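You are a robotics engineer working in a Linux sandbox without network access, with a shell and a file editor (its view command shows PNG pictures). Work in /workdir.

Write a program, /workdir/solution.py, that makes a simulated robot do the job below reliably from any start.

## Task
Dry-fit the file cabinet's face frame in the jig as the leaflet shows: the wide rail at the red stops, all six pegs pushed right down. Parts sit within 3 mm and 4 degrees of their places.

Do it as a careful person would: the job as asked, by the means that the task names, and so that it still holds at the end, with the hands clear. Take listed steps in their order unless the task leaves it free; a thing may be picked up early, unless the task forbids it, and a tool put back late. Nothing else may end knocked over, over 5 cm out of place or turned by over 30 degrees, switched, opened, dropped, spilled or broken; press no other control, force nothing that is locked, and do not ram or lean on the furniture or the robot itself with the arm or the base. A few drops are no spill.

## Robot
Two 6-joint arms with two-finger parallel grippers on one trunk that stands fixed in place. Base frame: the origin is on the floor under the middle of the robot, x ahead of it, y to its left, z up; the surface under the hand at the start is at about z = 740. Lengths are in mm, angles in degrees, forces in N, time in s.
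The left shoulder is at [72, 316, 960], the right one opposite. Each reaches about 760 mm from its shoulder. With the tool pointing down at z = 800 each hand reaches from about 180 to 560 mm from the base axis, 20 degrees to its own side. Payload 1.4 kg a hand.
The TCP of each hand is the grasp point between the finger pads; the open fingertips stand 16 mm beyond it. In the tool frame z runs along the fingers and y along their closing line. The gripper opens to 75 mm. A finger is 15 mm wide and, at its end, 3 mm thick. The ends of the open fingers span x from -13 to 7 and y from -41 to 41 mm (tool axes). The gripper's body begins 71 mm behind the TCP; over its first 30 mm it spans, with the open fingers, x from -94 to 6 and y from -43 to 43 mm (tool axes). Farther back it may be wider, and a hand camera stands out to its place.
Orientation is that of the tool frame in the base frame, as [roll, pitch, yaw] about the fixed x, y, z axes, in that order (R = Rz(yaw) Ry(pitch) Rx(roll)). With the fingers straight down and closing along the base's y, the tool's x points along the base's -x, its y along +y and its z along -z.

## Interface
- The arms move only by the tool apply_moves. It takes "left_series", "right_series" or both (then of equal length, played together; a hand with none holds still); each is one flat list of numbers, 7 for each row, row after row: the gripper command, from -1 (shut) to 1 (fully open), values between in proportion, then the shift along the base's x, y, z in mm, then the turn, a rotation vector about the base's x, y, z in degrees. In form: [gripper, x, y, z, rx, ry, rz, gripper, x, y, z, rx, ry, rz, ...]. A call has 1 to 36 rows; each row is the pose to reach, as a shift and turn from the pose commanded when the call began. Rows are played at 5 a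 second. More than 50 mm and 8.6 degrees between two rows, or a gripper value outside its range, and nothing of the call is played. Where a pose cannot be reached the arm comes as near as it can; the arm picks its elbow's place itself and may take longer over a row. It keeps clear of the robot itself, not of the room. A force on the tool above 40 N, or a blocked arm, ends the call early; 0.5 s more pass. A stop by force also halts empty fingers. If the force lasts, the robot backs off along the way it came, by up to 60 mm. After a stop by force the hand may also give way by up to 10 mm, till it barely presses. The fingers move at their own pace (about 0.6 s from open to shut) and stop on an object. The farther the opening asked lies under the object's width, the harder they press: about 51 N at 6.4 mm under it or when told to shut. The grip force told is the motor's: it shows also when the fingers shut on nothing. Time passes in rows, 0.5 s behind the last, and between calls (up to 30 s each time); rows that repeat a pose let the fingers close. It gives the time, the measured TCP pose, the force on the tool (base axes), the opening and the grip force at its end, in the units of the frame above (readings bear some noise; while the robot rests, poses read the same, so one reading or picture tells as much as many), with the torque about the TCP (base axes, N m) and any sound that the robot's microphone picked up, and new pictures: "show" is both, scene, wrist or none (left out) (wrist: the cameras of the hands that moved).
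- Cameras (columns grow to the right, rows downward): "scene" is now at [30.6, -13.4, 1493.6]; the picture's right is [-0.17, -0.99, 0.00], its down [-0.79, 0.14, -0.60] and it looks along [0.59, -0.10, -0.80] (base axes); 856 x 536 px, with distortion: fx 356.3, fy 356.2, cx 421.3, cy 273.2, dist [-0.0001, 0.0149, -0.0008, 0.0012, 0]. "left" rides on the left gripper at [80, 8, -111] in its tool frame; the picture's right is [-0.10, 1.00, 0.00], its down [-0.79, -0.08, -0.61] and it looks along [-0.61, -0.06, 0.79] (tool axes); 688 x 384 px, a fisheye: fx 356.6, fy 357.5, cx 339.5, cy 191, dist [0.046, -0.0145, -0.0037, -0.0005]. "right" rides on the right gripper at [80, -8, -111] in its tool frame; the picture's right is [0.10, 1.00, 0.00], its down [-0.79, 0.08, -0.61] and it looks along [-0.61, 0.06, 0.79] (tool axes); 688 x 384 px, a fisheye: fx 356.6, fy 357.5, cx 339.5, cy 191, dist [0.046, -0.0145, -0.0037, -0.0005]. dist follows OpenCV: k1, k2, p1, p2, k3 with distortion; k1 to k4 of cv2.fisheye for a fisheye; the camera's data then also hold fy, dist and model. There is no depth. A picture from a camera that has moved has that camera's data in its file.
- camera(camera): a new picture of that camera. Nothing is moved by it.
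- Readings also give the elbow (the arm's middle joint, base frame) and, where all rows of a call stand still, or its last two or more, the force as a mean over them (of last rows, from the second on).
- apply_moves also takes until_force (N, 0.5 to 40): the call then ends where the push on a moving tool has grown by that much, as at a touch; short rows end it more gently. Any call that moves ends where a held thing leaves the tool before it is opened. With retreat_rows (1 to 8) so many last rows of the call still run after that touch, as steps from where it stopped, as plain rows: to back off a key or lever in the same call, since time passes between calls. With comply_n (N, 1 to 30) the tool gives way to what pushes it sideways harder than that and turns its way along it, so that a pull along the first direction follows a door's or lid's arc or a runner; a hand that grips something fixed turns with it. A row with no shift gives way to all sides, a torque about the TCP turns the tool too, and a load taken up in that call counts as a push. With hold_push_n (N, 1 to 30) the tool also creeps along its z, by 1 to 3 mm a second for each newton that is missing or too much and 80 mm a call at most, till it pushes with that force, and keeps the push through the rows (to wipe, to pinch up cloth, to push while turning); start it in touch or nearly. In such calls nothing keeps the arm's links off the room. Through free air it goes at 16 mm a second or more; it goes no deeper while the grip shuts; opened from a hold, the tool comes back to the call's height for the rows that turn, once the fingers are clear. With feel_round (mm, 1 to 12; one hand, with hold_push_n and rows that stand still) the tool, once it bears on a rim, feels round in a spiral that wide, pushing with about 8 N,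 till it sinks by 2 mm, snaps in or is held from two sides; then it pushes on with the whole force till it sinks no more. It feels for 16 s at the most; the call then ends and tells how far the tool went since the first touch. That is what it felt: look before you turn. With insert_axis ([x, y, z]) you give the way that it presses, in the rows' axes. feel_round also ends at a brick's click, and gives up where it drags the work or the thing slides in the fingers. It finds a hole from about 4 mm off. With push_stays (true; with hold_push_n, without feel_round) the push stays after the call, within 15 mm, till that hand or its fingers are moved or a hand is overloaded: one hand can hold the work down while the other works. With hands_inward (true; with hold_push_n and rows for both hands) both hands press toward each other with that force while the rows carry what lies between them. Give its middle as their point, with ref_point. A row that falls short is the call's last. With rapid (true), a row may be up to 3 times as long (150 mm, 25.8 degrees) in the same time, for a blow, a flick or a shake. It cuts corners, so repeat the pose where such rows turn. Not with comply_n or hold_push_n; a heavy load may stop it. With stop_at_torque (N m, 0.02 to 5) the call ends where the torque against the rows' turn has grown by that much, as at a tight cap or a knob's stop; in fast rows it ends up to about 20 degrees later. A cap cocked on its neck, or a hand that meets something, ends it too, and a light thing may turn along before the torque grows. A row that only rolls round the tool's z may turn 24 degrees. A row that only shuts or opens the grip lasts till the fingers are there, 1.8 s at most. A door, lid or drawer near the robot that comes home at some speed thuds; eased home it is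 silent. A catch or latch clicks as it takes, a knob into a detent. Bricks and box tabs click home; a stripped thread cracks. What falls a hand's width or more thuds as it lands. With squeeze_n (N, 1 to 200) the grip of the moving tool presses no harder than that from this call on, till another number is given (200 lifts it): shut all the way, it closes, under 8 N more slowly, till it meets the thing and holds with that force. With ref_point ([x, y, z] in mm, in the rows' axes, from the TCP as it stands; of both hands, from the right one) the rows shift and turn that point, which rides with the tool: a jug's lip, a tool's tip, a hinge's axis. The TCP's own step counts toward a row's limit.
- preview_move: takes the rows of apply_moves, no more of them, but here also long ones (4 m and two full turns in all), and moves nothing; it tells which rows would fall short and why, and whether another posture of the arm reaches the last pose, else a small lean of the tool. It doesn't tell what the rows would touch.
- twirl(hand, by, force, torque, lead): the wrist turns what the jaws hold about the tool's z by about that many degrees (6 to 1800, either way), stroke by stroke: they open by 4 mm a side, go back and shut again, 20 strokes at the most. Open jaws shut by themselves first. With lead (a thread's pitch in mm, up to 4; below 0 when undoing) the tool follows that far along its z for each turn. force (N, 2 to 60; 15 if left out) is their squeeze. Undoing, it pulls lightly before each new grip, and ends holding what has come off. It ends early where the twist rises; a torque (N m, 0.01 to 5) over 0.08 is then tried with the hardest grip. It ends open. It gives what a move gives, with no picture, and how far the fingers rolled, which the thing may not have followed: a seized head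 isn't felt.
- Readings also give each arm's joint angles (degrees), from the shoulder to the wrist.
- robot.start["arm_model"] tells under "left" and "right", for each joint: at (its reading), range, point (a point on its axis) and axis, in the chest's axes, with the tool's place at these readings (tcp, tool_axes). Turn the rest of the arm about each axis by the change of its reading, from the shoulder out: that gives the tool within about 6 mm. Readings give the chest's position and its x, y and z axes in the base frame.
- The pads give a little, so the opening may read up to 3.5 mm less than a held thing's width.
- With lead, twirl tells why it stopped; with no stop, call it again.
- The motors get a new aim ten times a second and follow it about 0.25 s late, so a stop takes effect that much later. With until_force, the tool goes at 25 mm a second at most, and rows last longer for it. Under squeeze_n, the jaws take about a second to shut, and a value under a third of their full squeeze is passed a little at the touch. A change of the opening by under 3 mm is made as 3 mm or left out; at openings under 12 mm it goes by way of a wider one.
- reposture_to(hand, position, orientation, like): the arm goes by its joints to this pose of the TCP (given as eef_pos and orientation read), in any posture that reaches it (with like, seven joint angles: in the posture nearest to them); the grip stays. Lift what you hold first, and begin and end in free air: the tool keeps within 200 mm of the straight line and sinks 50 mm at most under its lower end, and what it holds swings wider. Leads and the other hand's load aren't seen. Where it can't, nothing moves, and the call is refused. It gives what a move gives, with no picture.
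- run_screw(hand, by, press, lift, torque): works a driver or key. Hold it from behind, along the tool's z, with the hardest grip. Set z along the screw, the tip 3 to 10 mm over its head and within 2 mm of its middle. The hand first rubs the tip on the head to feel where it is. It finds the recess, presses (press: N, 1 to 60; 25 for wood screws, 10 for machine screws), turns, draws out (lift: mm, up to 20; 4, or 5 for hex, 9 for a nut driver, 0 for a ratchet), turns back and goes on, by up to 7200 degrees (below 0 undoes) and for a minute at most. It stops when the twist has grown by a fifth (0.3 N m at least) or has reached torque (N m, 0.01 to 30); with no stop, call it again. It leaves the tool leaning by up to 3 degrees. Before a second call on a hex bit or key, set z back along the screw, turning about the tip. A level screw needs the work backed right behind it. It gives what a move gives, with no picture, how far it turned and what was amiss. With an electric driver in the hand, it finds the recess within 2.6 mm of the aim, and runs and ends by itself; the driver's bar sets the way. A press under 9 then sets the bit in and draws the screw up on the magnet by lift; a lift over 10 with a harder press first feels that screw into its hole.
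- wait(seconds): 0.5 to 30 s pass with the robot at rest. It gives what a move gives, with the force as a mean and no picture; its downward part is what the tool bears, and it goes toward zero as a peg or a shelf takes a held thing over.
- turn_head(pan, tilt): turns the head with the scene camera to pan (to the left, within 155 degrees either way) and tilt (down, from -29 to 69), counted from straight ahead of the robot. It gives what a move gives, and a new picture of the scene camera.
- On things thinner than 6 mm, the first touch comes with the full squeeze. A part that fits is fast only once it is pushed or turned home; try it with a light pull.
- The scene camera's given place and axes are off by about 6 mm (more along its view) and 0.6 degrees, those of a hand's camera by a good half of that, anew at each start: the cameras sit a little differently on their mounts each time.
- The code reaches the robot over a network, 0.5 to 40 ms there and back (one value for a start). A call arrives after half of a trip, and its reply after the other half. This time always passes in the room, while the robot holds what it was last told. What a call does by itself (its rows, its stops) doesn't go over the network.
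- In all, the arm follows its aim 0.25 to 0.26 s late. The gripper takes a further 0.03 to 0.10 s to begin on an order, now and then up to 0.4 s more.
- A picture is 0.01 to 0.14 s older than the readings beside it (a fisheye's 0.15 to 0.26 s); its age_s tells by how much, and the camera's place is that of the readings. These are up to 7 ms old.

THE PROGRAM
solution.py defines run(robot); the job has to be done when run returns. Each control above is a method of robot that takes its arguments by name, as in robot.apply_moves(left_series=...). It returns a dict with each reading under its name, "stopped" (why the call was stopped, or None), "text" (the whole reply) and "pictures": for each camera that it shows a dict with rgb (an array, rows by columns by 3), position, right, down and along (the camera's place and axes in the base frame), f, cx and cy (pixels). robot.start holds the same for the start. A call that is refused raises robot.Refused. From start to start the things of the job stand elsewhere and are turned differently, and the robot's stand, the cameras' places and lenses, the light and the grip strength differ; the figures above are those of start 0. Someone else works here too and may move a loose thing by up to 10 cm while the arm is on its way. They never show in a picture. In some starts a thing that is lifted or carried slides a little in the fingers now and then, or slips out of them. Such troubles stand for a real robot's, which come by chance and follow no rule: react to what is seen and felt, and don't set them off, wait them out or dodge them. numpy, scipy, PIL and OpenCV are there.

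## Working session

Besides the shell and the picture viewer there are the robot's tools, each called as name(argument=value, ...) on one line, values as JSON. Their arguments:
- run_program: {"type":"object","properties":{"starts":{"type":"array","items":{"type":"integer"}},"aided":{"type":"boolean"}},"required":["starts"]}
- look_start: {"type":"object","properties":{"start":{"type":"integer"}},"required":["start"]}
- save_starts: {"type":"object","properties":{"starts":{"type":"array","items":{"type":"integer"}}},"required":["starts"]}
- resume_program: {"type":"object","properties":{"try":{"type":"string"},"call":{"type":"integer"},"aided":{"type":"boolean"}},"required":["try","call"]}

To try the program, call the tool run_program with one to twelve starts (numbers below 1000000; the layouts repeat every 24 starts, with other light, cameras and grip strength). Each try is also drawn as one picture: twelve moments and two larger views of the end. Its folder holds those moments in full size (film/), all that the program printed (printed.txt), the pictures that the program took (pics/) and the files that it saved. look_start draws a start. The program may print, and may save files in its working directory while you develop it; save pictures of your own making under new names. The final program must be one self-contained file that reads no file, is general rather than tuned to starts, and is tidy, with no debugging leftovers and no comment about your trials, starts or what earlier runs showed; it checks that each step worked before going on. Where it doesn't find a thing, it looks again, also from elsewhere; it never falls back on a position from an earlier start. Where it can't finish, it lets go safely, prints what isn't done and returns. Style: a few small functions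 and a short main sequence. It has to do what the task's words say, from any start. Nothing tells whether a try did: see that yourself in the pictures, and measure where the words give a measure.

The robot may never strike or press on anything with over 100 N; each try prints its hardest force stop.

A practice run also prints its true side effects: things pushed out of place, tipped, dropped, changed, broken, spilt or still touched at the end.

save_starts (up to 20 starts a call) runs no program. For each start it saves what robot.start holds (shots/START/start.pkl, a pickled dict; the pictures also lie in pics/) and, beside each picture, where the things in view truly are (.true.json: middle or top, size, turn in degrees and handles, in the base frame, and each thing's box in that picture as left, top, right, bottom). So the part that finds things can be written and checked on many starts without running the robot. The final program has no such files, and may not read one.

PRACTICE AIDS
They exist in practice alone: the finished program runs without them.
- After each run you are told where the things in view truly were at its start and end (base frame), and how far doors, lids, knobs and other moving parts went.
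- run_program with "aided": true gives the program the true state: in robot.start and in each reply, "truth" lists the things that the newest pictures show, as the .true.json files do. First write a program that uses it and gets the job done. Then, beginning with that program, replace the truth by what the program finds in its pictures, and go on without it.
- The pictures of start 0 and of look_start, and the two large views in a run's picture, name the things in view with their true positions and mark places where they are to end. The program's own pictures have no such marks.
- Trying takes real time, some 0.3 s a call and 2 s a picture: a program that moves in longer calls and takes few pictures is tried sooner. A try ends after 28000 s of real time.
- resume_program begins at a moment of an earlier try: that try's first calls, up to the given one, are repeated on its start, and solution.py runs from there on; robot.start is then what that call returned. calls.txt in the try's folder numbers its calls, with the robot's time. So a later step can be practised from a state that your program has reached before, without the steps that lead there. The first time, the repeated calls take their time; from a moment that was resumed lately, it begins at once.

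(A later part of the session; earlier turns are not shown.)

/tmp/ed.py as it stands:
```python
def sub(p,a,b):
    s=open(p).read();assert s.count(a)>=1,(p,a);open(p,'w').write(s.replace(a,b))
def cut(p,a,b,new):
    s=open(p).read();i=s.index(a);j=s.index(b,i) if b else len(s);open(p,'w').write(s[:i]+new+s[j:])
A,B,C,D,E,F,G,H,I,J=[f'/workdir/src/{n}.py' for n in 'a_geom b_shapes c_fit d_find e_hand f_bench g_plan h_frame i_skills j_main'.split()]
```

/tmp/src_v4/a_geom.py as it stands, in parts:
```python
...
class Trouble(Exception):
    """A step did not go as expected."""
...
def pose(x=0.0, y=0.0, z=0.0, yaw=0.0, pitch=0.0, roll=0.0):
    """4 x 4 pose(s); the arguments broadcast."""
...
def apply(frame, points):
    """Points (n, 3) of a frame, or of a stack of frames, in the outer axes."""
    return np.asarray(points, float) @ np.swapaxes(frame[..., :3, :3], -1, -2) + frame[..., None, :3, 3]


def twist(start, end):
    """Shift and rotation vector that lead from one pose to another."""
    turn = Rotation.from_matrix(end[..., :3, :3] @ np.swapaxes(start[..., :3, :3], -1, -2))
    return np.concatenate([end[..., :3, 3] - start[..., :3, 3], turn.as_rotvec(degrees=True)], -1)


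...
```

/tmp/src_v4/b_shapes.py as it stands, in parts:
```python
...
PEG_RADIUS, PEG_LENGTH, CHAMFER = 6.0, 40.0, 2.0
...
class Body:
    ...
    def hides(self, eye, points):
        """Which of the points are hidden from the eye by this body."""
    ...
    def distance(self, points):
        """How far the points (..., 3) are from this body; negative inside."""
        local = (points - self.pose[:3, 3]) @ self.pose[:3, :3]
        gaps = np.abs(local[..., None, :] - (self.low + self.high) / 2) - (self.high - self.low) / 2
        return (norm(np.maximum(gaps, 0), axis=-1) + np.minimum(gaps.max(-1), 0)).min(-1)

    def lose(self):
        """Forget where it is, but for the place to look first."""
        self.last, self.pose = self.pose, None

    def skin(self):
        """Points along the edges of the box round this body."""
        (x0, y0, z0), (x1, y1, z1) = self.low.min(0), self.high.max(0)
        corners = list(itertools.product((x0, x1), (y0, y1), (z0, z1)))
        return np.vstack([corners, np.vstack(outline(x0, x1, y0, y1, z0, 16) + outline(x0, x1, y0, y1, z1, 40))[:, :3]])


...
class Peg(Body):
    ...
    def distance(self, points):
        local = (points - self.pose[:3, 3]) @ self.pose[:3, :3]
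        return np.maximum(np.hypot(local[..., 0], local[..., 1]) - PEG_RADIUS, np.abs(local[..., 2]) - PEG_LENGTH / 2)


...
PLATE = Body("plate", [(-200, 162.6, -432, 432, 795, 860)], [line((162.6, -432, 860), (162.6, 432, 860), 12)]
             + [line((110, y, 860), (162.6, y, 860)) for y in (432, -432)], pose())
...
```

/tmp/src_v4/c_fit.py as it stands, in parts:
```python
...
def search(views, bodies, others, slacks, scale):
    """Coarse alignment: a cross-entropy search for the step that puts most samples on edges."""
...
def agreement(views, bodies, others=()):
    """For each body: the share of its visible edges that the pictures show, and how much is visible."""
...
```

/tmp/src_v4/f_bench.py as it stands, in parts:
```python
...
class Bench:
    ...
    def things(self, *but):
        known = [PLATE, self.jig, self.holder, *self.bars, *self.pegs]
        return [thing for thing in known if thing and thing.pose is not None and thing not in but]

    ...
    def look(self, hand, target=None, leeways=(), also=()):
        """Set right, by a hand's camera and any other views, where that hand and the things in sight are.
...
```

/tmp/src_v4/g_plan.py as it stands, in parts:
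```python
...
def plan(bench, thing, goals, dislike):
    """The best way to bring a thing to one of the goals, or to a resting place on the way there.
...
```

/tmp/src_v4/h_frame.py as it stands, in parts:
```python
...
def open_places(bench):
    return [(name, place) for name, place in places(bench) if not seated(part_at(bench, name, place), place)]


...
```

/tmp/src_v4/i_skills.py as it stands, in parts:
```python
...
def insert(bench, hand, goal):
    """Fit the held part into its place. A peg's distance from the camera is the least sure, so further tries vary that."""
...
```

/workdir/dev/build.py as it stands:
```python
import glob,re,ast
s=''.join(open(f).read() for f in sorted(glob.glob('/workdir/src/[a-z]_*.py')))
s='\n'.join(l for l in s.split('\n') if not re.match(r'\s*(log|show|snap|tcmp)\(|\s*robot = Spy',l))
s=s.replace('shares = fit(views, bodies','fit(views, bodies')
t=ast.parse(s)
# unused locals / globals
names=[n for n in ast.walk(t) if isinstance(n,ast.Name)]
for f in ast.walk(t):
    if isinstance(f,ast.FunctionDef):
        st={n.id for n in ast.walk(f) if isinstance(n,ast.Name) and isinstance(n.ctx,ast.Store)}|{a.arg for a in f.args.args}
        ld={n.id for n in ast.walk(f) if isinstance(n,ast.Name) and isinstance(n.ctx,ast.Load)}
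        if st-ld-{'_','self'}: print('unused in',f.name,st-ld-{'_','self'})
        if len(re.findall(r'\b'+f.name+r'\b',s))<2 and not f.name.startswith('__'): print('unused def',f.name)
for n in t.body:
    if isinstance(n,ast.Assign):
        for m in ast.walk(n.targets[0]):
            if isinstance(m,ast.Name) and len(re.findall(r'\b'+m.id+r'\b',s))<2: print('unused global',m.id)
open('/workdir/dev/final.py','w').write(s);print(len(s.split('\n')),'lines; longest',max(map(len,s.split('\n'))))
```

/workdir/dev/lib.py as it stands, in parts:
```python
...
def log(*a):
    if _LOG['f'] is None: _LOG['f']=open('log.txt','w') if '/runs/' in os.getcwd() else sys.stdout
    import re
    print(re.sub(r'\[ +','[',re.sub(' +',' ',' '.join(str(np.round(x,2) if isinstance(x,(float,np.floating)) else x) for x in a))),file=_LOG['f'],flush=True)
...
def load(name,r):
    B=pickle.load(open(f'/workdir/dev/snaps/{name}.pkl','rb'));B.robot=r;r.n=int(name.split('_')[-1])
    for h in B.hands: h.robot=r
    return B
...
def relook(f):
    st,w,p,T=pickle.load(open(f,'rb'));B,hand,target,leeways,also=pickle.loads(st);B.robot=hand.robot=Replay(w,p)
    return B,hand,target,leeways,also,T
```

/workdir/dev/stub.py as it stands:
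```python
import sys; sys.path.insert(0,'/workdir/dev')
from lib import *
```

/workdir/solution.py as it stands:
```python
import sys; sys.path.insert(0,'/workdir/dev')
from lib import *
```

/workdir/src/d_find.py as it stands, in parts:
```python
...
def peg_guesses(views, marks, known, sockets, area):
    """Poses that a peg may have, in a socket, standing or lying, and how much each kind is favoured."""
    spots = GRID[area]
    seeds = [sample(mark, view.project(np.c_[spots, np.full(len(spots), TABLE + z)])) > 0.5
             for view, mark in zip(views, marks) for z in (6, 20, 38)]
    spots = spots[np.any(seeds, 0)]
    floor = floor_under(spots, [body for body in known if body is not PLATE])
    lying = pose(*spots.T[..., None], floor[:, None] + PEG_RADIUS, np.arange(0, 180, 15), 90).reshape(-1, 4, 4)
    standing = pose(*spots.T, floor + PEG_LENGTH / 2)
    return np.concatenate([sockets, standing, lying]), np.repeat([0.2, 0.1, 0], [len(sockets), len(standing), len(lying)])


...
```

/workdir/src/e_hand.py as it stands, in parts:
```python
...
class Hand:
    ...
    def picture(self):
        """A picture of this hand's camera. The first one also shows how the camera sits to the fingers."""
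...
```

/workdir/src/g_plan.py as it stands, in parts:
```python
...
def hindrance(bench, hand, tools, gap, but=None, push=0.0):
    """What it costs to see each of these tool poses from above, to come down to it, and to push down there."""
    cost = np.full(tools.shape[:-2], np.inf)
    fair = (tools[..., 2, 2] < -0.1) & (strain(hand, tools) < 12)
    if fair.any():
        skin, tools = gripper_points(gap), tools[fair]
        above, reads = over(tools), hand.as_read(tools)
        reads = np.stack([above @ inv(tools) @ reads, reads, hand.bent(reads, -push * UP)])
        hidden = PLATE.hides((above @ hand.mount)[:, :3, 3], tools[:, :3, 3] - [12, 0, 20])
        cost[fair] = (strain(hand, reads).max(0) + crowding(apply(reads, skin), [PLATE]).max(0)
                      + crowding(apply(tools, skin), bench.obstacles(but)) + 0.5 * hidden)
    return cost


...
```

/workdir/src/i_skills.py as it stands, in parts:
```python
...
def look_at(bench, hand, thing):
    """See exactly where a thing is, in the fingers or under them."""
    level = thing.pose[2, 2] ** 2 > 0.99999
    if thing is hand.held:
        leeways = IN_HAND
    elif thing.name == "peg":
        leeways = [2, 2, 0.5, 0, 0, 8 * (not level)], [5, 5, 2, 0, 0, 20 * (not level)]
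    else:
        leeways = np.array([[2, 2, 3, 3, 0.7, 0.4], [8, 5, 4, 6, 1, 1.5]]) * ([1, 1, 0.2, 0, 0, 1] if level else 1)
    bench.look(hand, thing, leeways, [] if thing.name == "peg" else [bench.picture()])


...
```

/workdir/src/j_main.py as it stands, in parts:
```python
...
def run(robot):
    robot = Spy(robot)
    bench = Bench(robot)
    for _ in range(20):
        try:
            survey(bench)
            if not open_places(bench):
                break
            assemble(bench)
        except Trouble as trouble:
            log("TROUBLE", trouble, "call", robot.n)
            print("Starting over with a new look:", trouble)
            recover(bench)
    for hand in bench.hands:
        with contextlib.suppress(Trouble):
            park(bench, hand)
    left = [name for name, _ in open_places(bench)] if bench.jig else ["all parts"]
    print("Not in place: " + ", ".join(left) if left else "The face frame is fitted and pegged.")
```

View /workdir/v/a.png

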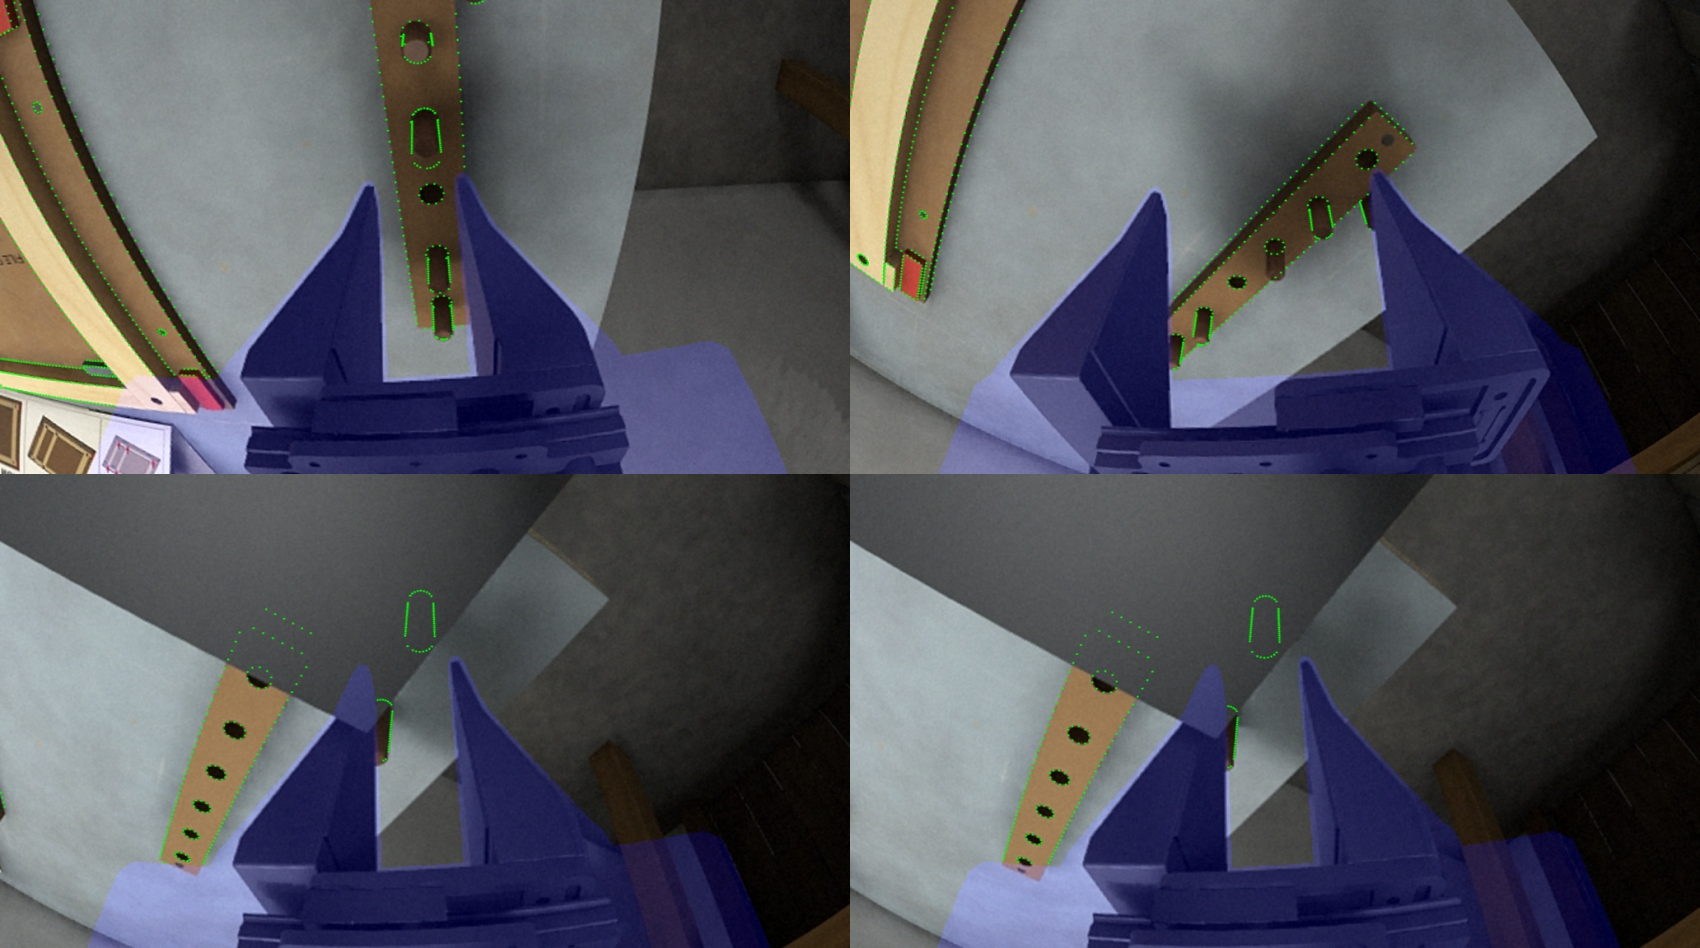

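```bash
cd /workdir; cat > /tmp/e1.py <<'E'
exec(open('/tmp/ed.py').read())
sub(D,'''    standing = pose(*spots.T, floor + PEG_LENGTH / 2)
''','''    standing = pose(*spots.T, floor + PEG_LENGTH / 2)[norm(spots[:, None] - sockets[:, :2, 3], axis=2).min(1) > 12]
''')
sub(G,'''        hidden = PLATE.hides((above @ hand.mount)[:, :3, 3], tools[:, :3, 3] - [12, 0, 20])
''','''        eyes, spots = (above @ hand.mount)[:, :3, 3], tools[:, :3, 3] - 20 * UP
        hidden = sum(PLATE.hides(eyes - shift, spots - shift) for shift in np.outer((0, 6, 14), (1, hand.side, 0))) / 3
''')
sub(G,'''+ 0.5 * hidden)''','''+ 0.7 * hidden)''')
E
python /tmp/e1.py; grep -n -A9 "def hides" src/b_shapes.py | head -12; cat > /tmp/t16.py <<'E'
import sys; sys.path.insert(0,'/workdir/dev')
import lib; from lib import *
lib.show=lambda *a:None
for d,lk in (('030_start317',47),):
  B,hand,peg,lee,also,T=relook(f'runs/{d}/look{lk:03d}.pkl')
  holes=np.array([p for n,p in open_places(B)])
  plan(B,peg,holes,np.zeros(len(holes)))
E
OMP_NUM_THREADS=1 python /tmp/t16.py
```

```text
46:    def hides(self, eye, points):
47-        """Which of the points are hidden from the eye by this body."""
48-        back = inv(self.pose)
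49-        eye = apply(back, [eye])[0]
50-        way = apply(back, points) - eye + 1e-9
51-        first, second = (self.low[:, None] + 0.2 - eye) / way, (self.high[:, None] - 0.2 - eye) / way
52-        enter, leave = np.minimum(first, second).max(2), np.maximum(first, second).min(2)
53-        return ((enter < leave) & (enter < 1) & (leave > 0)).any(0)
54-
55-    def distance(self, points):
plan peg [174.01 461.5 759.99] 1.23 0 place 2 2 0.02 1.21 to [255.87 20.81 772.5 ] tool [-0.17 -0.3 -0.94] [-0.34 -0.05 -0.94]
```

```bash
cd /workdir; python - <<'E'
import glob,re,numpy as np
L=[]
for f in sorted(glob.glob('/workdir/runs/02[59]*/log.txt')+glob.glob('/workdir/runs/03*/log.txt')):
    ls=open(f).read().split('\n')
    for i,l in enumerate(ls):
        if l.startswith('look'):
            for m in re.finditer(r'(jig|holder|stile|wide r|narrow|peg)(\*?) ([\d.]+)/(\d+)',l):
                L.append((float(m.group(3)),int(m.group(4)),m.group(1)+m.group(2),f[14:-8],ls[i+1].strip()))
print(len(L))
for l in sorted(l for l in L if l[1]>=30 and l[2][:3] not in('jig','peg'))[:22]: print(l)
print()
for l in sorted(l for l in L if l[1]>=12 and l[2]=='peg')[:16]: print(l)
E
/tmp/lq runs/029_start256/log.txt | head -24 | cut -c1-150
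```

```text
11690
(0.24, 54, 'stile', '025_start3', 'pic 23')
(0.33, 56, 'stile', '030_start320', 'pic 20')
(0.34, 60, 'stile', '030_start329', 'pic 21')
(0.35, 56, 'stile', '025_start6', 'pic 22')
(0.35, 85, 'holder', '030_start331', 'pic 34')
(0.36, 101, 'holder', '030_start312', 'pic 32')
(0.4, 49, 'stile', '025_start23', 'pic 25')
(0.41, 56, 'stile', '030_start312', 'pic 22')
(0.41, 57, 'stile', '030_start318', 'pic 21')
(0.42, 37, 'narrow', '025_start3', 'pic 13')
(0.43, 53, 'stile', '030_start313', 'pic 20')
(0.44, 50, 'stile', '029_start249', 'pic 18')
(0.44, 54, 'stile', '025_start19', 'pic 33')
(0.44, 56, 'stile', '029_start255', 'pic 20')
(0.45, 56, 'stile', '025_start5', 'pic 27')
(0.45, 56, 'stile', '029_start250', 'pic 20')
(0.46, 31, 'holder', '029_start263', 'pic 7')
(0.46, 32, 'holder', '029_start242', 'pic 15')
(0.46, 37, 'stile', '029_start242', 'pic 20')
(0.46, 56, 'stile', '029_start254', 'pic 28')
(0.47, 36, 'holder', '030_start315', 'pic 51')
(0.47, 53, 'stile', '025_start8', 'pic 20')

(0.18, 14, 'peg', '029_start254', 'pic 46')
(0.21, 17, 'peg', '030_start329', 'pic 31')
(0.21, 18, 'peg', '025_start17', 'pic 32')
(0.22, 28, 'peg', '025_start23', 'pic 36')
(0.23, 13, 'peg', '030_start320', 'pic 30')
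(0.24, 14, 'peg', '029_start256', 'pic 42')
(0.24, 16, 'peg', '029_start251', 'pic 30')
(0.26, 18, 'peg', '025_start17', 'pic 38')
(0.27, 27, 'peg', '025_start23', 'pic 45')
(0.34, 13, 'peg', '030_start330', 'pic 31')
(0.36, 29, 'peg', '029_start250', 'pic 30')
(0.39, 16, 'peg', '029_start255', 'pic 30')
(0.4, 14, 'peg', '029_start251', 'pic 30')
(0.4, 16, 'peg', '025_start23', 'pic 48')
(0.4, 32, 'peg', '029_start250', 'pic 18')
(0.41, 15, 'peg', '025_start1', 'pic 33')

find_bar stile 0.95 0 [545.57 -411.02 740. 0. 0. 1.97] rivals [('stil', 0, 0.95)]
find_bar stile 0.94 0 [670.54 220.09 740. 0. 0. 178.51] rivals [('stil', 0, 0.94)]
find_bar narrow rail 0.91 0 [502.11 -597.53 740. 0. 0. -1.7 ] rivals [('narr', 0, 0.91)]
find_bar narrow rail 0.89 0 [442.89 -510.61 740. 0. 0. -4.57] rivals [('narr', 0, 0.89)]
find_bar wide rail 0.8 0 [445.71 323.18 740. 0. 0. -5. ] rivals [('wide', 0, 0.8)]
find_holder 0.95 p1
look right jig 0.91/194 holder 0.71/16 stile 0.96/81 stile 0.98/70 wide p2
look left jig 0.94/230 holder 0.73/98 stile 0.87/36 stile 0.88/126 wid p3
look left jig 0.96/70 holder 0.80/97 stile 0.98/140 wide r 0.97/20 p4
survey
TODO 11 call 15
plan stile [670.61 220.42 740. ] 1.38 0 place 16 7 0.48 0.91 to [440.98 -105.16 752.5 ] tool [0.5 -0.01 -0.87] [0.49 -0.11 -0.87]
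 target 0.64 [-0.11 0.17 -0.17 -0. 0. -0.29]
look left jig 0.91/395 holder 0.84/31 stile 0.95/112 wide r 0.86/85 na p5
TROUBLE the stile is not where it was call 19 p6
look left jig 0.90/109 holder 0.91/30 wide r 0.34/27 peg 0.79/14 peg 0 p7
find_bar stile 0.86 0 [670.7 220.7 740. 0. 0. 178.47] rivals [('stil', 0, 0.86), ('stil', 0, 0.86)]
survey
TODO 11 call 28
plan stile [670.7 220.7 740. ] 1.32 0 place 16 7 0.47 0.85 to [440.98 -105.16 752.5 ] tool [0.71 -0.02 -0.71] [0.69 -0.15 -0.71]
 target 0.76 [-0.93 0.34 -0.2 -0. 0. -0.13]
look left jig 0.91/402 holder 0.95/38 stile 0.95/112 wide r 0.85/83 na p8
gripped [-1.24 0.45 1.5 0.1 -0.01 -0.09] 37.8
```

```bash
cd /workdir; cat > /tmp/t17.py <<'E'
import glob,re,json,sys,numpy as np
for d in sorted(sum((glob.glob('/workdir/runs/'+p) for p in sys.argv[1:]),[])):
    st=int(d.split('start')[-1]);T=json.load(open(f'/workdir/shots/{st%24}/pics/000_scene.true.json'));T=T['things'] if isinstance(T,dict) else T
    P=np.array([[float(x) for x in m.split()] for m in re.findall(r'^plan [a-z ]+\[([^\]]*)\]',open(d+'/log.txt').read(),re.M)])
    out=[]
    for t in T:
        if 'maple' in t['name'] or 'walnut peg' in t['name']:
            e=np.linalg.norm(P[:,:2]-t['centre'][:2],axis=1).min()
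            if e>17: out.append((t['name'],t['centre'],round(e)))
    if out: print(d[14:],out)
E
python /tmp/t17.py '021*' '025*' '029*' '030*'
```

```text
021_start1 [('wide maple rail', [387.0, 477.0, 749.0], 108), ('narrow maple rail', [501.0, -372.0, 749.0], 138), ('narrow maple rail', [418.0, -469.0, 749.0], 264), ('walnut peg', [202.0, 565.0, 760.0], 305), ('walnut peg', [337.0, 555.0, 766.0], 200), ('walnut peg', [379.0, 555.0, 766.0], 179), ('walnut peg', [421.0, 555.0, 766.0], 165), ('walnut peg', [463.0, 555.0, 766.0], 162), ('walnut peg', [505.0, 555.0, 766.0], 170)]
021_start17 [('wide maple rail', [437.0, 375.0, 749.0], 74), ('narrow maple rail', [384.0, -433.0, 749.0], 83), ('walnut peg', [160.0, 469.0, 760.0], 324), ('walnut peg', [287.0, 455.0, 766.0], 215), ('walnut peg', [329.0, 455.0, 766.0], 188), ('walnut peg', [391.0, 429.0, 760.0], 136), ('walnut peg', [413.0, 455.0, 766.0], 156), ('walnut peg', [455.0, 455.0, 766.0], 155)]
021_start19 [('wide maple rail', [380.0, 375.0, 749.0], 93), ('narrow maple rail', [386.0, -422.0, 749.0], 49), ('walnut peg', [223.0, 516.0, 760.0], 300), ('walnut peg', [287.0, 455.0, 766.0], 212), ('walnut peg', [329.0, 455.0, 766.0], 188), ('walnut peg', [371.0, 455.0, 766.0], 171), ('walnut peg', [521.0, 429.0, 760.0], 169), ('walnut peg', [455.0, 455.0, 766.0], 166)]
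021_start6 [('walnut peg', [334.0, 596.0, 760.0], 183), ('walnut peg', [287.0, 505.0, 766.0], 120), ('walnut peg', [329.0, 505.0, 766.0], 97), ('walnut peg', [371.0, 505.0, 766.0], 89), ('walnut peg', [521.0, 505.0, 760.0], 169), ('walnut peg', [455.0, 505.0, 766.0], 122)]
021_start7 [('maple stile', [431.0, 333.0, 750.0], 17), ('maple stile', [448.0, -305.0, 750.0], 19), ('wide maple rail', [414.0, 434.0, 749.0], 17), ('narrow maple rail', [398.0, -384.0, 749.0], 19), ('narrow maple rail', [381.0, -495.0, 749.0], 19), ('walnut peg', [268.0, 576.0, 760.0], 19), ('walnut peg', [287.0, 505.0, 766.0], 17), ('walnut peg', [329.0, 505.0, 766.0], 17), ('walnut peg', [371.0, 505.0, 766.0], 18), ('walnut peg', [413.0, 505.0, 766.0], 17), ('walnut peg', [455.0, 505.0, 766.0], 18)]
025_start3 [('wide maple rail', [426.0, 378.0, 749.0], 18), ('walnut peg', [287.0, 455.0, 766.0], 17), ('walnut peg', [329.0, 455.0, 766.0], 18), ('walnut peg', [371.0, 455.0, 766.0], 18), ('walnut peg', [413.0, 455.0, 766.0], 17), ('walnut peg', [455.0, 455.0, 766.0], 18)]
029_start263 [('maple stile', [435.0, 235.0, 750.0], 18), ('maple stile', [446.0, -404.0, 750.0], 17), ('wide maple rail', [376.0, 316.0, 749.0], 20), ('narrow maple rail', [404.0, -500.0, 749.0], 18), ('narrow maple rail', [414.0, -591.0, 749.0], 18), ('walnut peg', [171.0, 428.0, 760.0], 18), ('walnut peg', [287.0, 405.0, 766.0], 18), ('walnut peg', [329.0, 405.0, 766.0], 18), ('walnut peg', [371.0, 405.0, 766.0], 19), ('walnut peg', [413.0, 405.0, 766.0], 18), ('walnut peg', [455.0, 405.0, 766.0], 18)]
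030_start330 [('maple stile', [482.0, 397.0, 750.0], 22), ('maple stile', [529.0, -243.0, 750.0], 23), ('wide maple rail', [439.0, 459.0, 749.0], 22), ('narrow maple rail', [540.0, -360.0, 749.0], 24), ('narrow maple rail', [420.0, -439.0, 749.0], 24), ('walnut peg', [275.0, 620.0, 760.0], 22), ('walnut peg', [337.0, 555.0, 766.0], 23), ('walnut peg', [379.0, 555.0, 766.0], 22), ('walnut peg', [421.0, 555.0, 766.0], 21), ('walnut peg', [456.0, 526.0, 760.0], 22), ('walnut peg', [505.0, 555.0, 766.0], 21)]
```

```bash
cd /workdir; cat > /tmp/t18.py <<'E'
import sys; sys.path.insert(0,'/workdir/dev')
import lib; from lib import *
lib.show=lib.log=lambda *a:None
import re
k=int(sys.argv[1])
for d in sorted(glob.glob('runs/029*')+glob.glob('runs/030*'))[k::2]:
    ls=open(d+'/log.txt').read().split('\n')
    for i,l in enumerate(ls):
        if l.startswith('look') and re.search(r'(stile|wide r|narrow)\*',l):
            n=int(ls[i+1].split()[-1]);B,hand,t,lee,also,T=relook(f'{d}/look{n:03d}.pkl')
            try: v=B.look(hand,t,lee,also)
            except Trouble: continue
            at=t.pose;S=[];xs=np.r_[0,np.arange(-100,-14,5),np.arange(15,101,5)]
            for x in xs:
                t.pose=at@pose(x);S.append(agreement([v,*also],[t],B.things(t))[t][0])
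            S=np.array(S);print(d[5:],n,t.name.split()[0],'held' if t is hand.held else 'free',f'{S[0]:.2f} {S[1:].max():.2f} {np.median(S[1:]):.2f} {S[0]-S[1:].max():.2f}',xs[1+S[1:].argmax()],flush=True)
E
export OMP_NUM_THREADS=1; (python /tmp/t18.py 0 > /tmp/o0.txt & python /tmp/t18.py 1 > /tmp/o1.txt; wait); cat /tmp/o0.txt /tmp/o1.txt > /tmp/o.txt; for k in free held; do grep -c $k /tmp/o.txt; grep $k /tmp/o.txt | sort -k8,8g | head -12; grep $k /tmp/o.txt | awk '{n++; a+=($6>0.66); b+=($7>0.66); m+=$8} END{print a/n,b/n,m/n}'; done
```

```text
145
029_start255 22 narrow free 0.86 0.74 0.62 0.12 -15
029_start263 20 wide free 0.90 0.78 0.63 0.12 -15
030_start330 27 narrow free 0.90 0.77 0.66 0.13 -15
029_start249 24 narrow free 0.86 0.72 0.60 0.14 -15
030_start312 24 narrow free 0.89 0.75 0.65 0.14 -15
030_start318 27 narrow free 0.91 0.77 0.63 0.14 -15
030_start329 27 narrow free 0.98 0.83 0.67 0.14 -15
029_start254 34 narrow free 0.96 0.82 0.69 0.15 -15
029_start255 26 narrow free 0.87 0.72 0.54 0.15 -15
030_start312 28 narrow free 0.97 0.83 0.65 0.15 -15
030_start331 30 narrow free 0.94 0.79 0.64 0.15 -15
030_start333 20 narrow free 0.89 0.74 0.63 0.15 -15
0.455172 0.0275862 0.261517
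143
030_start315 30 narrow held 0.79 0.88 0.61 -0.09 -35
029_start254 18 stile held 0.62 0.64 0.41 -0.02 50
030_start318 28 narrow held 0.72 0.74 0.51 -0.02 -25
030_start315 26 narrow held 0.67 0.68 0.57 -0.01 -25
030_start329 24 narrow held 0.65 0.66 0.52 -0.01 -25
030_start317 26 narrow held 0.68 0.68 0.50 0.00 -25
030_start329 28 narrow held 0.81 0.81 0.62 0.00 -25
029_start244 27 narrow held 0.73 0.72 0.54 0.01 -20
029_start247 22 wide held 0.88 0.86 0.65 0.02 -25
029_start247 26 narrow held 0.83 0.81 0.62 0.02 35
029_start254 31 narrow held 0.70 0.68 0.52 0.02 -30
030_start312 21 wide held 0.82 0.80 0.65 0.02 -15
0.433566 0 0.179231
```

```bash
cd /workdir; cat > /tmp/e1.py <<'E'
exec(open('/tmp/ed.py').read())
open(C,'a').write('''

def best_slide(views, body, others):
    """The shift along its own length at which a body agrees best with the pictures."""
    at, shifts, shares = body.pose, np.arange(-120, 121, 2), []
    for body.pose in at @ pose(shifts):
        shares.append(agreement(views, [body], others)[body][0])
    body.pose = at
    return shifts[np.argmax(shares)]
''')
sub(I,'''    bench.look(hand, thing, leeways, [] if thing.name == "peg" else [bench.picture()])
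''','''    scene = [] if thing.name == "peg" else [bench.picture()]
    view = bench.look(hand, thing, leeways, scene)
    if scene and thing is not hand.held and abs(best_slide([view, *scene], thing, bench.things(thing))) > 8:
        thing.lose()
        raise Trouble(f"the {thing.name} has been moved along its length")
''')
sub(J,'''        except Trouble as trouble:''','''        except (Trouble, ValueError) as trouble:''')
E
python /tmp/e1.py; cat > dev/moved.py <<'E'
import sys; sys.path.insert(0,'/workdir/dev')
import lib
from lib import *
st=int(os.getcwd().split('start')[-1]);rng=np.random.default_rng(st)
orig=lib.choose;done=set()
def fool(bench,name,place):
    part,near=orig(bench,name,place)
    if not near and part.tries==1 and id(part) not in done and len(done)<9:
        done.add(id(part));was=part.pose
        for _ in range(300):
            r=rng.uniform(12,100)
            if name=='peg':
                a=rng.uniform(0,2*np.pi);new=pose(was[0,3]+r*np.cos(a),was[1,3]+r*np.sin(a),760) if abs(was[2,2])>.9 else pose(r*np.cos(a),r*np.sin(a))@was
            else: new=was@pose(r*rng.choice([-1,1]),rng.normal()*rng.choice([0,1,15]),0,rng.normal()*rng.choice([0,0.5,3]))
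            if min(b.distance(apply(new,part.skin())).min() for b in bench.things(part))>8 and 190<new[0,3]<640: break
        else: new=was
        part.pose=new;log('FOOLED',name,twist(was,new))
    return part,near
lib.choose=fool
E
cp dev/moved.py solution.py
```

```text
(no output)
```

run_program(starts=[402,405,410,413,418,421])

```text
start 402: the program ran to its end; ended at 1012 s after 538 calls; force stops 0; side effects: none; picture: runs/031_start402/film.png
truly, at the start (base frame, mm): maple stile middle [482.0, 397.0, 750.0], turned 0.0 degrees; maple stile middle [529.0, -243.0, 750.0], turned 3.0 degrees; wide maple rail middle [439.0, 459.0, 749.0], turned -90.0 degrees; narrow maple rail middle [540.0, -360.0, 749.0], turned -92.0 degrees; narrow maple rail middle [420.0, -439.0, 749.0], turned -88.0 degrees; walnut peg middle [275.0, 620.0, 760.0], turned 41.0 degrees; walnut peg middle [337.0, 555.0, 766.0], turned -90.0 degrees; walnut peg middle [379.0, 555.0, 766.0], turned -90.0 degrees; walnut peg middle [421.0, 555.0, 766.0], turned -90.0 degrees; walnut peg middle [456.0, 526.0, 760.0], turned 153.0 degrees; walnut peg middle [505.0, 555.0, 766.0], turned -90.0 degrees
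truly, at the end (base frame, mm): maple stile middle [251.0, 70.0, 762.0], turned -90.0 degrees; maple stile middle [613.0, 70.0, 762.0], turned -90.0 degrees; wide maple rail middle [432.0, 278.0, 761.0], turned -90.0 degrees; narrow maple rail middle [432.0, -31.0, 761.0], turned -90.0 degrees; narrow maple rail middle [432.0, -144.0, 761.0], turned -90.0 degrees; walnut peg middle [613.0, -145.0, 772.0], turned -91.0 degrees; walnut peg middle [251.0, -143.0, 772.0], turned -50.0 degrees; walnut peg middle [613.0, -31.0, 772.0], turned -140.0 degrees; walnut peg middle [614.0, 278.0, 772.0], turned 90.0 degrees; walnut peg middle [251.0, -31.0, 772.0], turned -33.0 degrees; walnut peg middle [251.0, 278.0, 772.0], turned 124.0 degrees; plywood partition middle [375.0, -790.0, 794.0], turned -90.0 degrees; thin back panel middle [455.0, -730.0, 791.0], turned 0.0 degrees; right grooved side middle [375.0, -850.0, 794.0], turned -90.0 degrees
Starting over with a new look: the stile is not where it was
Starting over with a new look: the wide rail is not where it was
Starting over with a new look: the narrow rail is not where it was
Starting over with a new look: the narrow rail is not where it was
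Starting over with a new look: the peg is not where it was
Starting over with a new look: the peg is not where it was
Starting over with a new look: the peg is not where it was
Starting over with a new look: the peg is not where it was
The face frame is fitted and pegged.

start 405: the program ran to its end; ended at 1133 s after 617 calls; force stops 0; side effects: none; picture: runs/031_start405/film.png
truly, at the start (base frame, mm): maple stile middle [498.0, 234.0, 750.0], turned -2.0 degrees; maple stile middle [453.0, -407.0, 750.0], turned -1.0 degrees; wide maple rail middle [540.0, 321.0, 749.0], turned -86.0 degrees; narrow maple rail middle [437.0, -476.0, 749.0], turned -90.0 degrees; narrow maple rail middle [521.0, -581.0, 749.0], turned -97.0 degrees; walnut peg middle [333.0, 465.0, 760.0], turned 106.0 degrees; walnut peg middle [294.0, 492.0, 760.0], turned -5.0 degrees; walnut peg middle [379.0, 405.0, 766.0], turned -90.0 degrees; walnut peg middle [421.0, 405.0, 766.0], turned -90.0 degrees; walnut peg middle [463.0, 405.0, 766.0], turned -90.0 degrees; walnut peg middle [505.0, 405.0, 766.0], turned -90.0 degrees
truly, at the end (base frame, mm): maple stile middle [251.0, -80.0, 762.0], turned -90.0 degrees; maple stile middle [613.0, -80.0, 762.0], turned -90.0 degrees; wide maple rail middle [431.0, 128.0, 761.0], turned -90.0 degrees; narrow maple rail middle [431.0, -181.0, 761.0], turned -90.0 degrees; narrow maple rail middle [431.0, -294.0, 761.0], turned -90.0 degrees; walnut peg middle [613.0, -294.0, 772.0], turned -106.0 degrees; walnut peg middle [613.0, -181.0, 772.0], turned 166.0 degrees; walnut peg middle [613.0, 128.0, 772.0], turned -70.0 degrees; walnut peg middle [251.0, 128.0, 772.0], turned -89.0 degrees; walnut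 peg middle [250.0, -294.0, 772.0], turned 39.0 degrees; walnut peg middle [250.0, -181.0, 772.0], turned -151.0 degrees
Starting over with a new look: the stile has been moved along its length
Starting over with a new look: the stile is not where it was
Starting over with a new look: the narrow rail has been moved along its length
Starting over with a new look: the narrow rail has been moved along its length
Starting over with a new look: the peg is not where it was
Starting over with a new look: the peg is not where it was
Starting over with a new look: the peg is not where it was
Starting over with a new look: the peg is not where it was
The face frame is fitted and pegged.

start 410: the program ran to its end; ended at 1055 s after 565 calls; force stops 0; side effects: none; picture: runs/031_start410/film.png
truly, at the start (base frame, mm): maple stile middle [445.0, 345.0, 750.0], turned 0.0 degrees; maple stile middle [432.0, -300.0, 750.0], turned -2.0 degrees; wide maple rail middle [419.0, 416.0, 749.0], turned -92.0 degrees; narrow maple rail middle [462.0, -397.0, 749.0], turned -89.0 degrees; narrow maple rail middle [503.0, -486.0, 749.0], turned -95.0 degrees; walnut peg middle [242.0, 565.0, 760.0], turned 17.0 degrees; walnut peg middle [324.0, 583.0, 760.0], turned 83.0 degrees; walnut peg middle [379.0, 505.0, 766.0], turned -90.0 degrees; walnut peg middle [419.0, 466.0, 746.0], turned 3.0 degrees; walnut peg middle [463.0, 505.0, 766.0], turned -90.0 degrees; walnut peg middle [505.0, 505.0, 766.0], turned -90.0 degrees
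truly, at the end (base frame, mm): maple stile middle [251.0, 20.0, 762.0], turned -90.0 degrees; maple stile middle [613.0, 20.0, 762.0], turned -90.0 degrees; wide maple rail middle [432.0, 228.0, 761.0], turned -90.0 degrees; narrow maple rail middle [432.0, -81.0, 761.0], turned -90.0 degrees; narrow maple rail middle [431.0, -194.0, 761.0], turned -90.0 degrees; walnut peg middle [612.0, -194.0, 772.0], turned 152.0 degrees; walnut peg middle [613.0, -81.0, 772.0], turned 42.0 degrees; walnut peg middle [250.0, -81.0, 772.0], turned 161.0 degrees; walnut peg middle [251.0, 228.0, 772.0], turned 11.0 degrees; walnut peg middle [250.0, -195.0, 772.0], turned -76.0 degrees; walnut peg middle [613.0, 228.0, 772.0], turned -90.0 degrees; plywood partition middle [375.0, -840.0, 794.0], turned -90.0 degrees
Starting over with a new look: the stile is not where it was
Starting over with a new look: the wide rail is not where it was
Starting over with a new look: the narrow rail is not where it was
Starting over with a new look: the narrow rail is not where it was
Starting over with a new look: the peg is not where it was
Starting over with a new look: the peg is not where it was
Starting over with a new look: the peg is not where it was
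Starting over with a new look: the peg is not where it was
The face frame is fitted and pegged.

start 413: the program ran to its end; ended at 1103 s after 567 calls; force stops 0; side effects: none; picture: runs/031_start413/film.png
truly, at the start (base frame, mm): maple stile middle [403.0, 243.0, 750.0], turned 3.0 degrees; maple stile middle [384.0, -399.0, 750.0], turned -2.0 degrees; wide maple rail middle [453.0, 327.0, 749.0], turned -92.0 degrees; narrow maple rail middle [370.0, -468.0, 749.0], turned -92.0 degrees; narrow maple rail middle [413.0, -584.0, 749.0], turned 85.0 degrees; walnut peg middle [176.0, 455.0, 760.0], turned 1.0 degrees; walnut peg middle [240.0, 472.0, 760.0], turned -79.0 degrees; walnut peg middle [329.0, 405.0, 766.0], turned -90.0 degrees; walnut peg middle [371.0, 405.0, 766.0], turned -90.0 degrees; walnut peg middle [413.0, 405.0, 766.0], turned -90.0 degrees; walnut peg middle [455.0, 405.0, 766.0], turned -90.0 degrees
truly, at the end (base frame, mm): maple stile middle [201.0, -80.0, 762.0], turned -90.0 degrees; maple stile middle [563.0, -80.0, 762.0], turned -90.0 degrees; wide maple rail middle [381.0, 128.0, 761.0], turned -90.0 degrees; narrow maple rail middle [381.0, -181.0, 761.0], turned -90.0 degrees; narrow maple rail middle [381.0, -294.0, 761.0], turned 90.0 degrees; walnut peg middle [562.0, -294.0, 772.0], turned -58.0 degrees; walnut peg middle [562.0, -181.0, 772.0], turned 121.0 degrees; walnut peg middle [562.0, 128.0, 772.0], turned -80.0 degrees; walnut peg middle [200.0, 128.0, 772.0], turned -122.0 degrees; walnut peg middle [200.0, -181.0, 772.0], turned -123.0 degrees; walnut peg middle [201.0, -294.0, 772.0], turned 168.0 degrees
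Starting over with a new look: the stile is not where it was
Starting over with a new look: the wide rail has been moved along its length
Starting over with a new look: the narrow rail has been moved along its length
Starting over with a new look: the peg is not where it was
Starting over with a new look: the peg is not where it was
Starting over with a new look: the peg is not where it was
Starting over with a new look: the peg is not where it was
The face frame is fitted and pegged.

start 418: the program ran to its end; ended at 1248 s after 645 calls; force stops 0; side effects: none; picture: runs/031_start418/film.png
truly, at the start (base frame, mm): maple stile middle [591.0, 246.0, 750.0], turned 0.0 degrees; maple stile middle [530.0, -399.0, 750.0], turned -2.0 degrees; wide maple rail middle [488.0, 311.0, 749.0], turned -89.0 degrees; narrow maple rail middle [523.0, -489.0, 749.0], turned -83.0 degrees; narrow maple rail middle [576.0, -606.0, 749.0], turned -87.0 degrees; walnut peg middle [410.0, 471.0, 760.0], turned -138.0 degrees; walnut peg middle [387.0, 405.0, 766.0], turned -90.0 degrees; walnut peg middle [429.0, 405.0, 766.0], turned -90.0 degrees; walnut peg middle [477.0, 377.0, 760.0], turned -116.0 degrees; walnut peg middle [513.0, 405.0, 766.0], turned -90.0 degrees; walnut peg middle [555.0, 405.0, 766.0], turned -90.0 degrees
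truly, at the end (base frame, mm): maple stile middle [301.0, -80.0, 762.0], turned -90.0 degrees; maple stile middle [663.0, -80.0, 762.0], turned -90.0 degrees; wide maple rail middle [482.0, 129.0, 761.0], turned -90.0 degrees; narrow maple rail middle [482.0, -181.0, 761.0], turned -90.0 degrees; narrow maple rail middle [481.0, -294.0, 761.0], turned -90.0 degrees; walnut peg middle [663.0, -294.0, 772.0], turned 161.0 degrees; walnut peg middle [663.0, -181.0, 772.0], turned -160.0 degrees; walnut peg middle [663.0, 128.0, 772.0], turned 170.0 degrees; walnut peg middle [301.0, 128.0, 772.0], turned -27.0 degrees; walnut peg middle [301.0, -181.0, 772.0], turned -20.0 degrees; walnut peg middle [300.0, -294.0, 772.0], turned -111.0 degrees
Starting over with a new look: the stile is not where it was
Starting over with a new look: the wide rail is not where it was
Starting over with a new look: the narrow rail is not where it was
Starting over with a new look: the narrow rail is not where it was
Starting over with a new look: the peg is not where it was
Starting over with a new look: the peg is not where it was
Starting over with a new look: the peg is not where it was
Starting over with a new look: the peg is not where it was
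The face frame is fitted and pegged.

start 421: the program ran to its end; ended at 996 s after 562 calls; force stops 0; side effects: none; picture: runs/031_start421/film.png
truly, at the start (base frame, mm): maple stile middle [583.0, 431.0, 750.0], turned -2.0 degrees; maple stile middle [543.0, -205.0, 750.0], turned -1.0 degrees; wide maple rail middle [445.0, 524.0, 749.0], turned -88.0 degrees; narrow maple rail middle [506.0, -283.0, 749.0], turned -87.0 degrees; narrow maple rail middle [472.0, -374.0, 749.0], turned -84.0 degrees; walnut peg middle [251.0, 665.0, 760.0], turned 171.0 degrees; walnut peg middle [387.0, 605.0, 766.0], turned -90.0 degrees; walnut peg middle [429.0, 605.0, 766.0], turned -90.0 degrees; walnut peg middle [471.0, 605.0, 766.0], turned -90.0 degrees; walnut peg middle [513.0, 605.0, 766.0], turned -90.0 degrees; walnut peg middle [555.0, 605.0, 766.0], turned -90.0 degrees; thin back panel middle [505.0, -680.0, 791.0], turned 0.0 degrees; plywood partition middle [425.0, -740.0, 794.0], turned -90.0 degrees
truly, at the end (base frame, mm): maple stile middle [301.0, 120.0, 762.0], turned -90.0 degrees; maple stile middle [663.0, 120.0, 762.0], turned -90.0 degrees; wide maple rail middle [481.0, 328.0, 761.0], turned -90.0 degrees; narrow maple rail middle [482.0, 19.0, 761.0], turned -90.0 degrees; narrow maple rail middle [481.0, -94.0, 761.0], turned -90.0 degrees; walnut peg middle [663.0, -93.0, 772.0], turned 81.0 degrees; walnut peg middle [301.0, 328.0, 772.0], turned 142.0 degrees; walnut peg middle [300.0, 19.0, 772.0], turned 19.0 degrees; walnut peg middle [663.0, 19.0, 772.0], turned -159.0 degrees; walnut peg middle [663.0, 328.0, 772.0], turned -140.0 degrees; walnut peg middle [300.0, -94.0, 772.0], turned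 151.0 degrees; plywood partition middle [425.0, -740.0, 794.0], turned -90.0 degrees; right grooved side middle [425.0, -800.0, 794.0], turned -90.0 degrees; thin back panel middle [505.0, -680.0, 791.0], turned 0.0 degrees
Starting over with a new look: the stile is not where it was
Starting over with a new look: the wide rail is not where it was
Starting over with a new look: the narrow rail is not where it was
Starting over with a new look: the narrow rail is not where it was
Starting over with a new look: the peg is not where it was
Starting over with a new look: the peg is not where it was
Starting over with a new look: the peg is not where it was
Starting over with a new look: the fingers did not close on the peg
The face frame is fitted and pegged.
```

```bash
cd /workdir; cp dev/stub.py solution.py; for d in runs/031*; do /tmp/lq $d/log.txt | grep -A4 "^FOOLED" | grep -E "^FOOLED|target|TROUBLE|gripped" | cut -c1-60 | awk '/^FOOLED/{printf "\n"}{printf "%s | ",$0}' | grep -E "gripped|peg.*target 0.[3-9]"; done
```

```text
FOOLED stile [14.62 -7.94 0. 0. 0. -3.2 ] |  target 0.98 [-14.1 8.22 -0.31 -0. 0. 3. ] | gripped [0.48 -0.22 0.47 -0.19 0.02 0.15] 37.7 | 
FOOLED peg [21.18 -30.69 -6.06 0. 0. -0.13] |  target 0.36 [-0.83 6.66 -0.06 0. 0. 0. ] | TROUBLE the peg is not where it was call 399 p61 | 
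FOOLED wide rail [13.12 0.93 0. 0. 0. 0. ] |  target 1.0 [-10.67 -0.04 -0.32 -0. -0. -0.25] | gripped [-0.3 0.13 1.01 -0.1 0.12 0.08] 49.8 | 
FOOLED stile [-22.12 -0.26 0. 0. 0. 0. ] |  target 0.95 [22.61 0.36 -0.55 -0. 0. -0.21] | gripped [0.66 0.29 0.87 0.1 0.08 0.07] 37.7 | 
FOOLED stile [16.08 0.31 0. 0. 0. -3.63] |  target 0.98 [-14.99 -0.1 -0.41 -0. 0. 3.45] | gripped [0.02 0.1 0.71 0.07 0.29 0.01] 37.6 | 
FOOLED narrow rail [-14.96 1.4 0. 0. 0. 4.19] |  target 0.99 [15.16 -2.37 0.22 -0. 0. -4.34] | gripped [-0.7 0.27 -0. 0.28 0.24 -0.08] 37.8 | 
FOOLED stile [24.88 -1.46 0. 0. 0. -0.78] |  target 0.98 [-23.31 1.3 -0.81 0. -0. 0.6 ] | gripped [0.52 0.14 1.54 0.01 0.29 0. ] 37.7 | 
FOOLED stile [-28.02 1.07 0. 0. 0. 0. ] |  target 0.81 [26.52 -0.58 0.46 -0. -0. -0.25] | gripped [-0.47 -0.53 -1.4 0.01 -0.28 0.02] 37.7 | 
FOOLED peg [6.87 -35.95 -6.09 0. 0. -0.09] |  target 0.44 [-4.98 3.37 0.8 0. 0. 0. ] | gripped [0.22 0.2 -0.46 -0.11 0.01 0.21] 0.0 | 
```

```bash
cd /workdir; python - <<'E'
import glob,re,numpy as np
L={'free':[],'held':[]}
for f in sorted(glob.glob('/workdir/runs/029*/log.txt')+glob.glob('/workdir/runs/03*/log.txt')):
    k=None
    for l in open(f):
        if l.startswith('plan'): k='free' if l.startswith('plan peg') else None
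        if l.startswith('gripped') and k: k='held'
        if l.startswith(' target') and k: L[k].append(float(l.split()[1]))
for k in L: print(k,len(L[k]),[x for x in sorted(L[k]) if x>.3][:22])
E
python dev/build.py; awk 'length>125' dev/final.py | wc -l
```

```text
free 282 [0.36, 0.44, 0.45, 0.51, 0.52, 0.52, 0.55, 0.57, 0.58, 0.59, 0.6, 0.6, 0.61, 0.61, 0.63, 0.64, 0.65, 0.68, 0.7, 0.71, 0.71, 0.72]
held 275 [0.62, 0.64, 0.65, 0.66, 0.67, 0.67, 0.68, 0.68, 0.68, 0.68, 0.69, 0.69, 0.7, 0.71, 0.71, 0.71, 0.71, 0.71, 0.71, 0.71, 0.71, 0.72]
unused in find_bars {'merit'}
unused def run
unused in edges {'eye'}
1549 lines; longest 143
18
```

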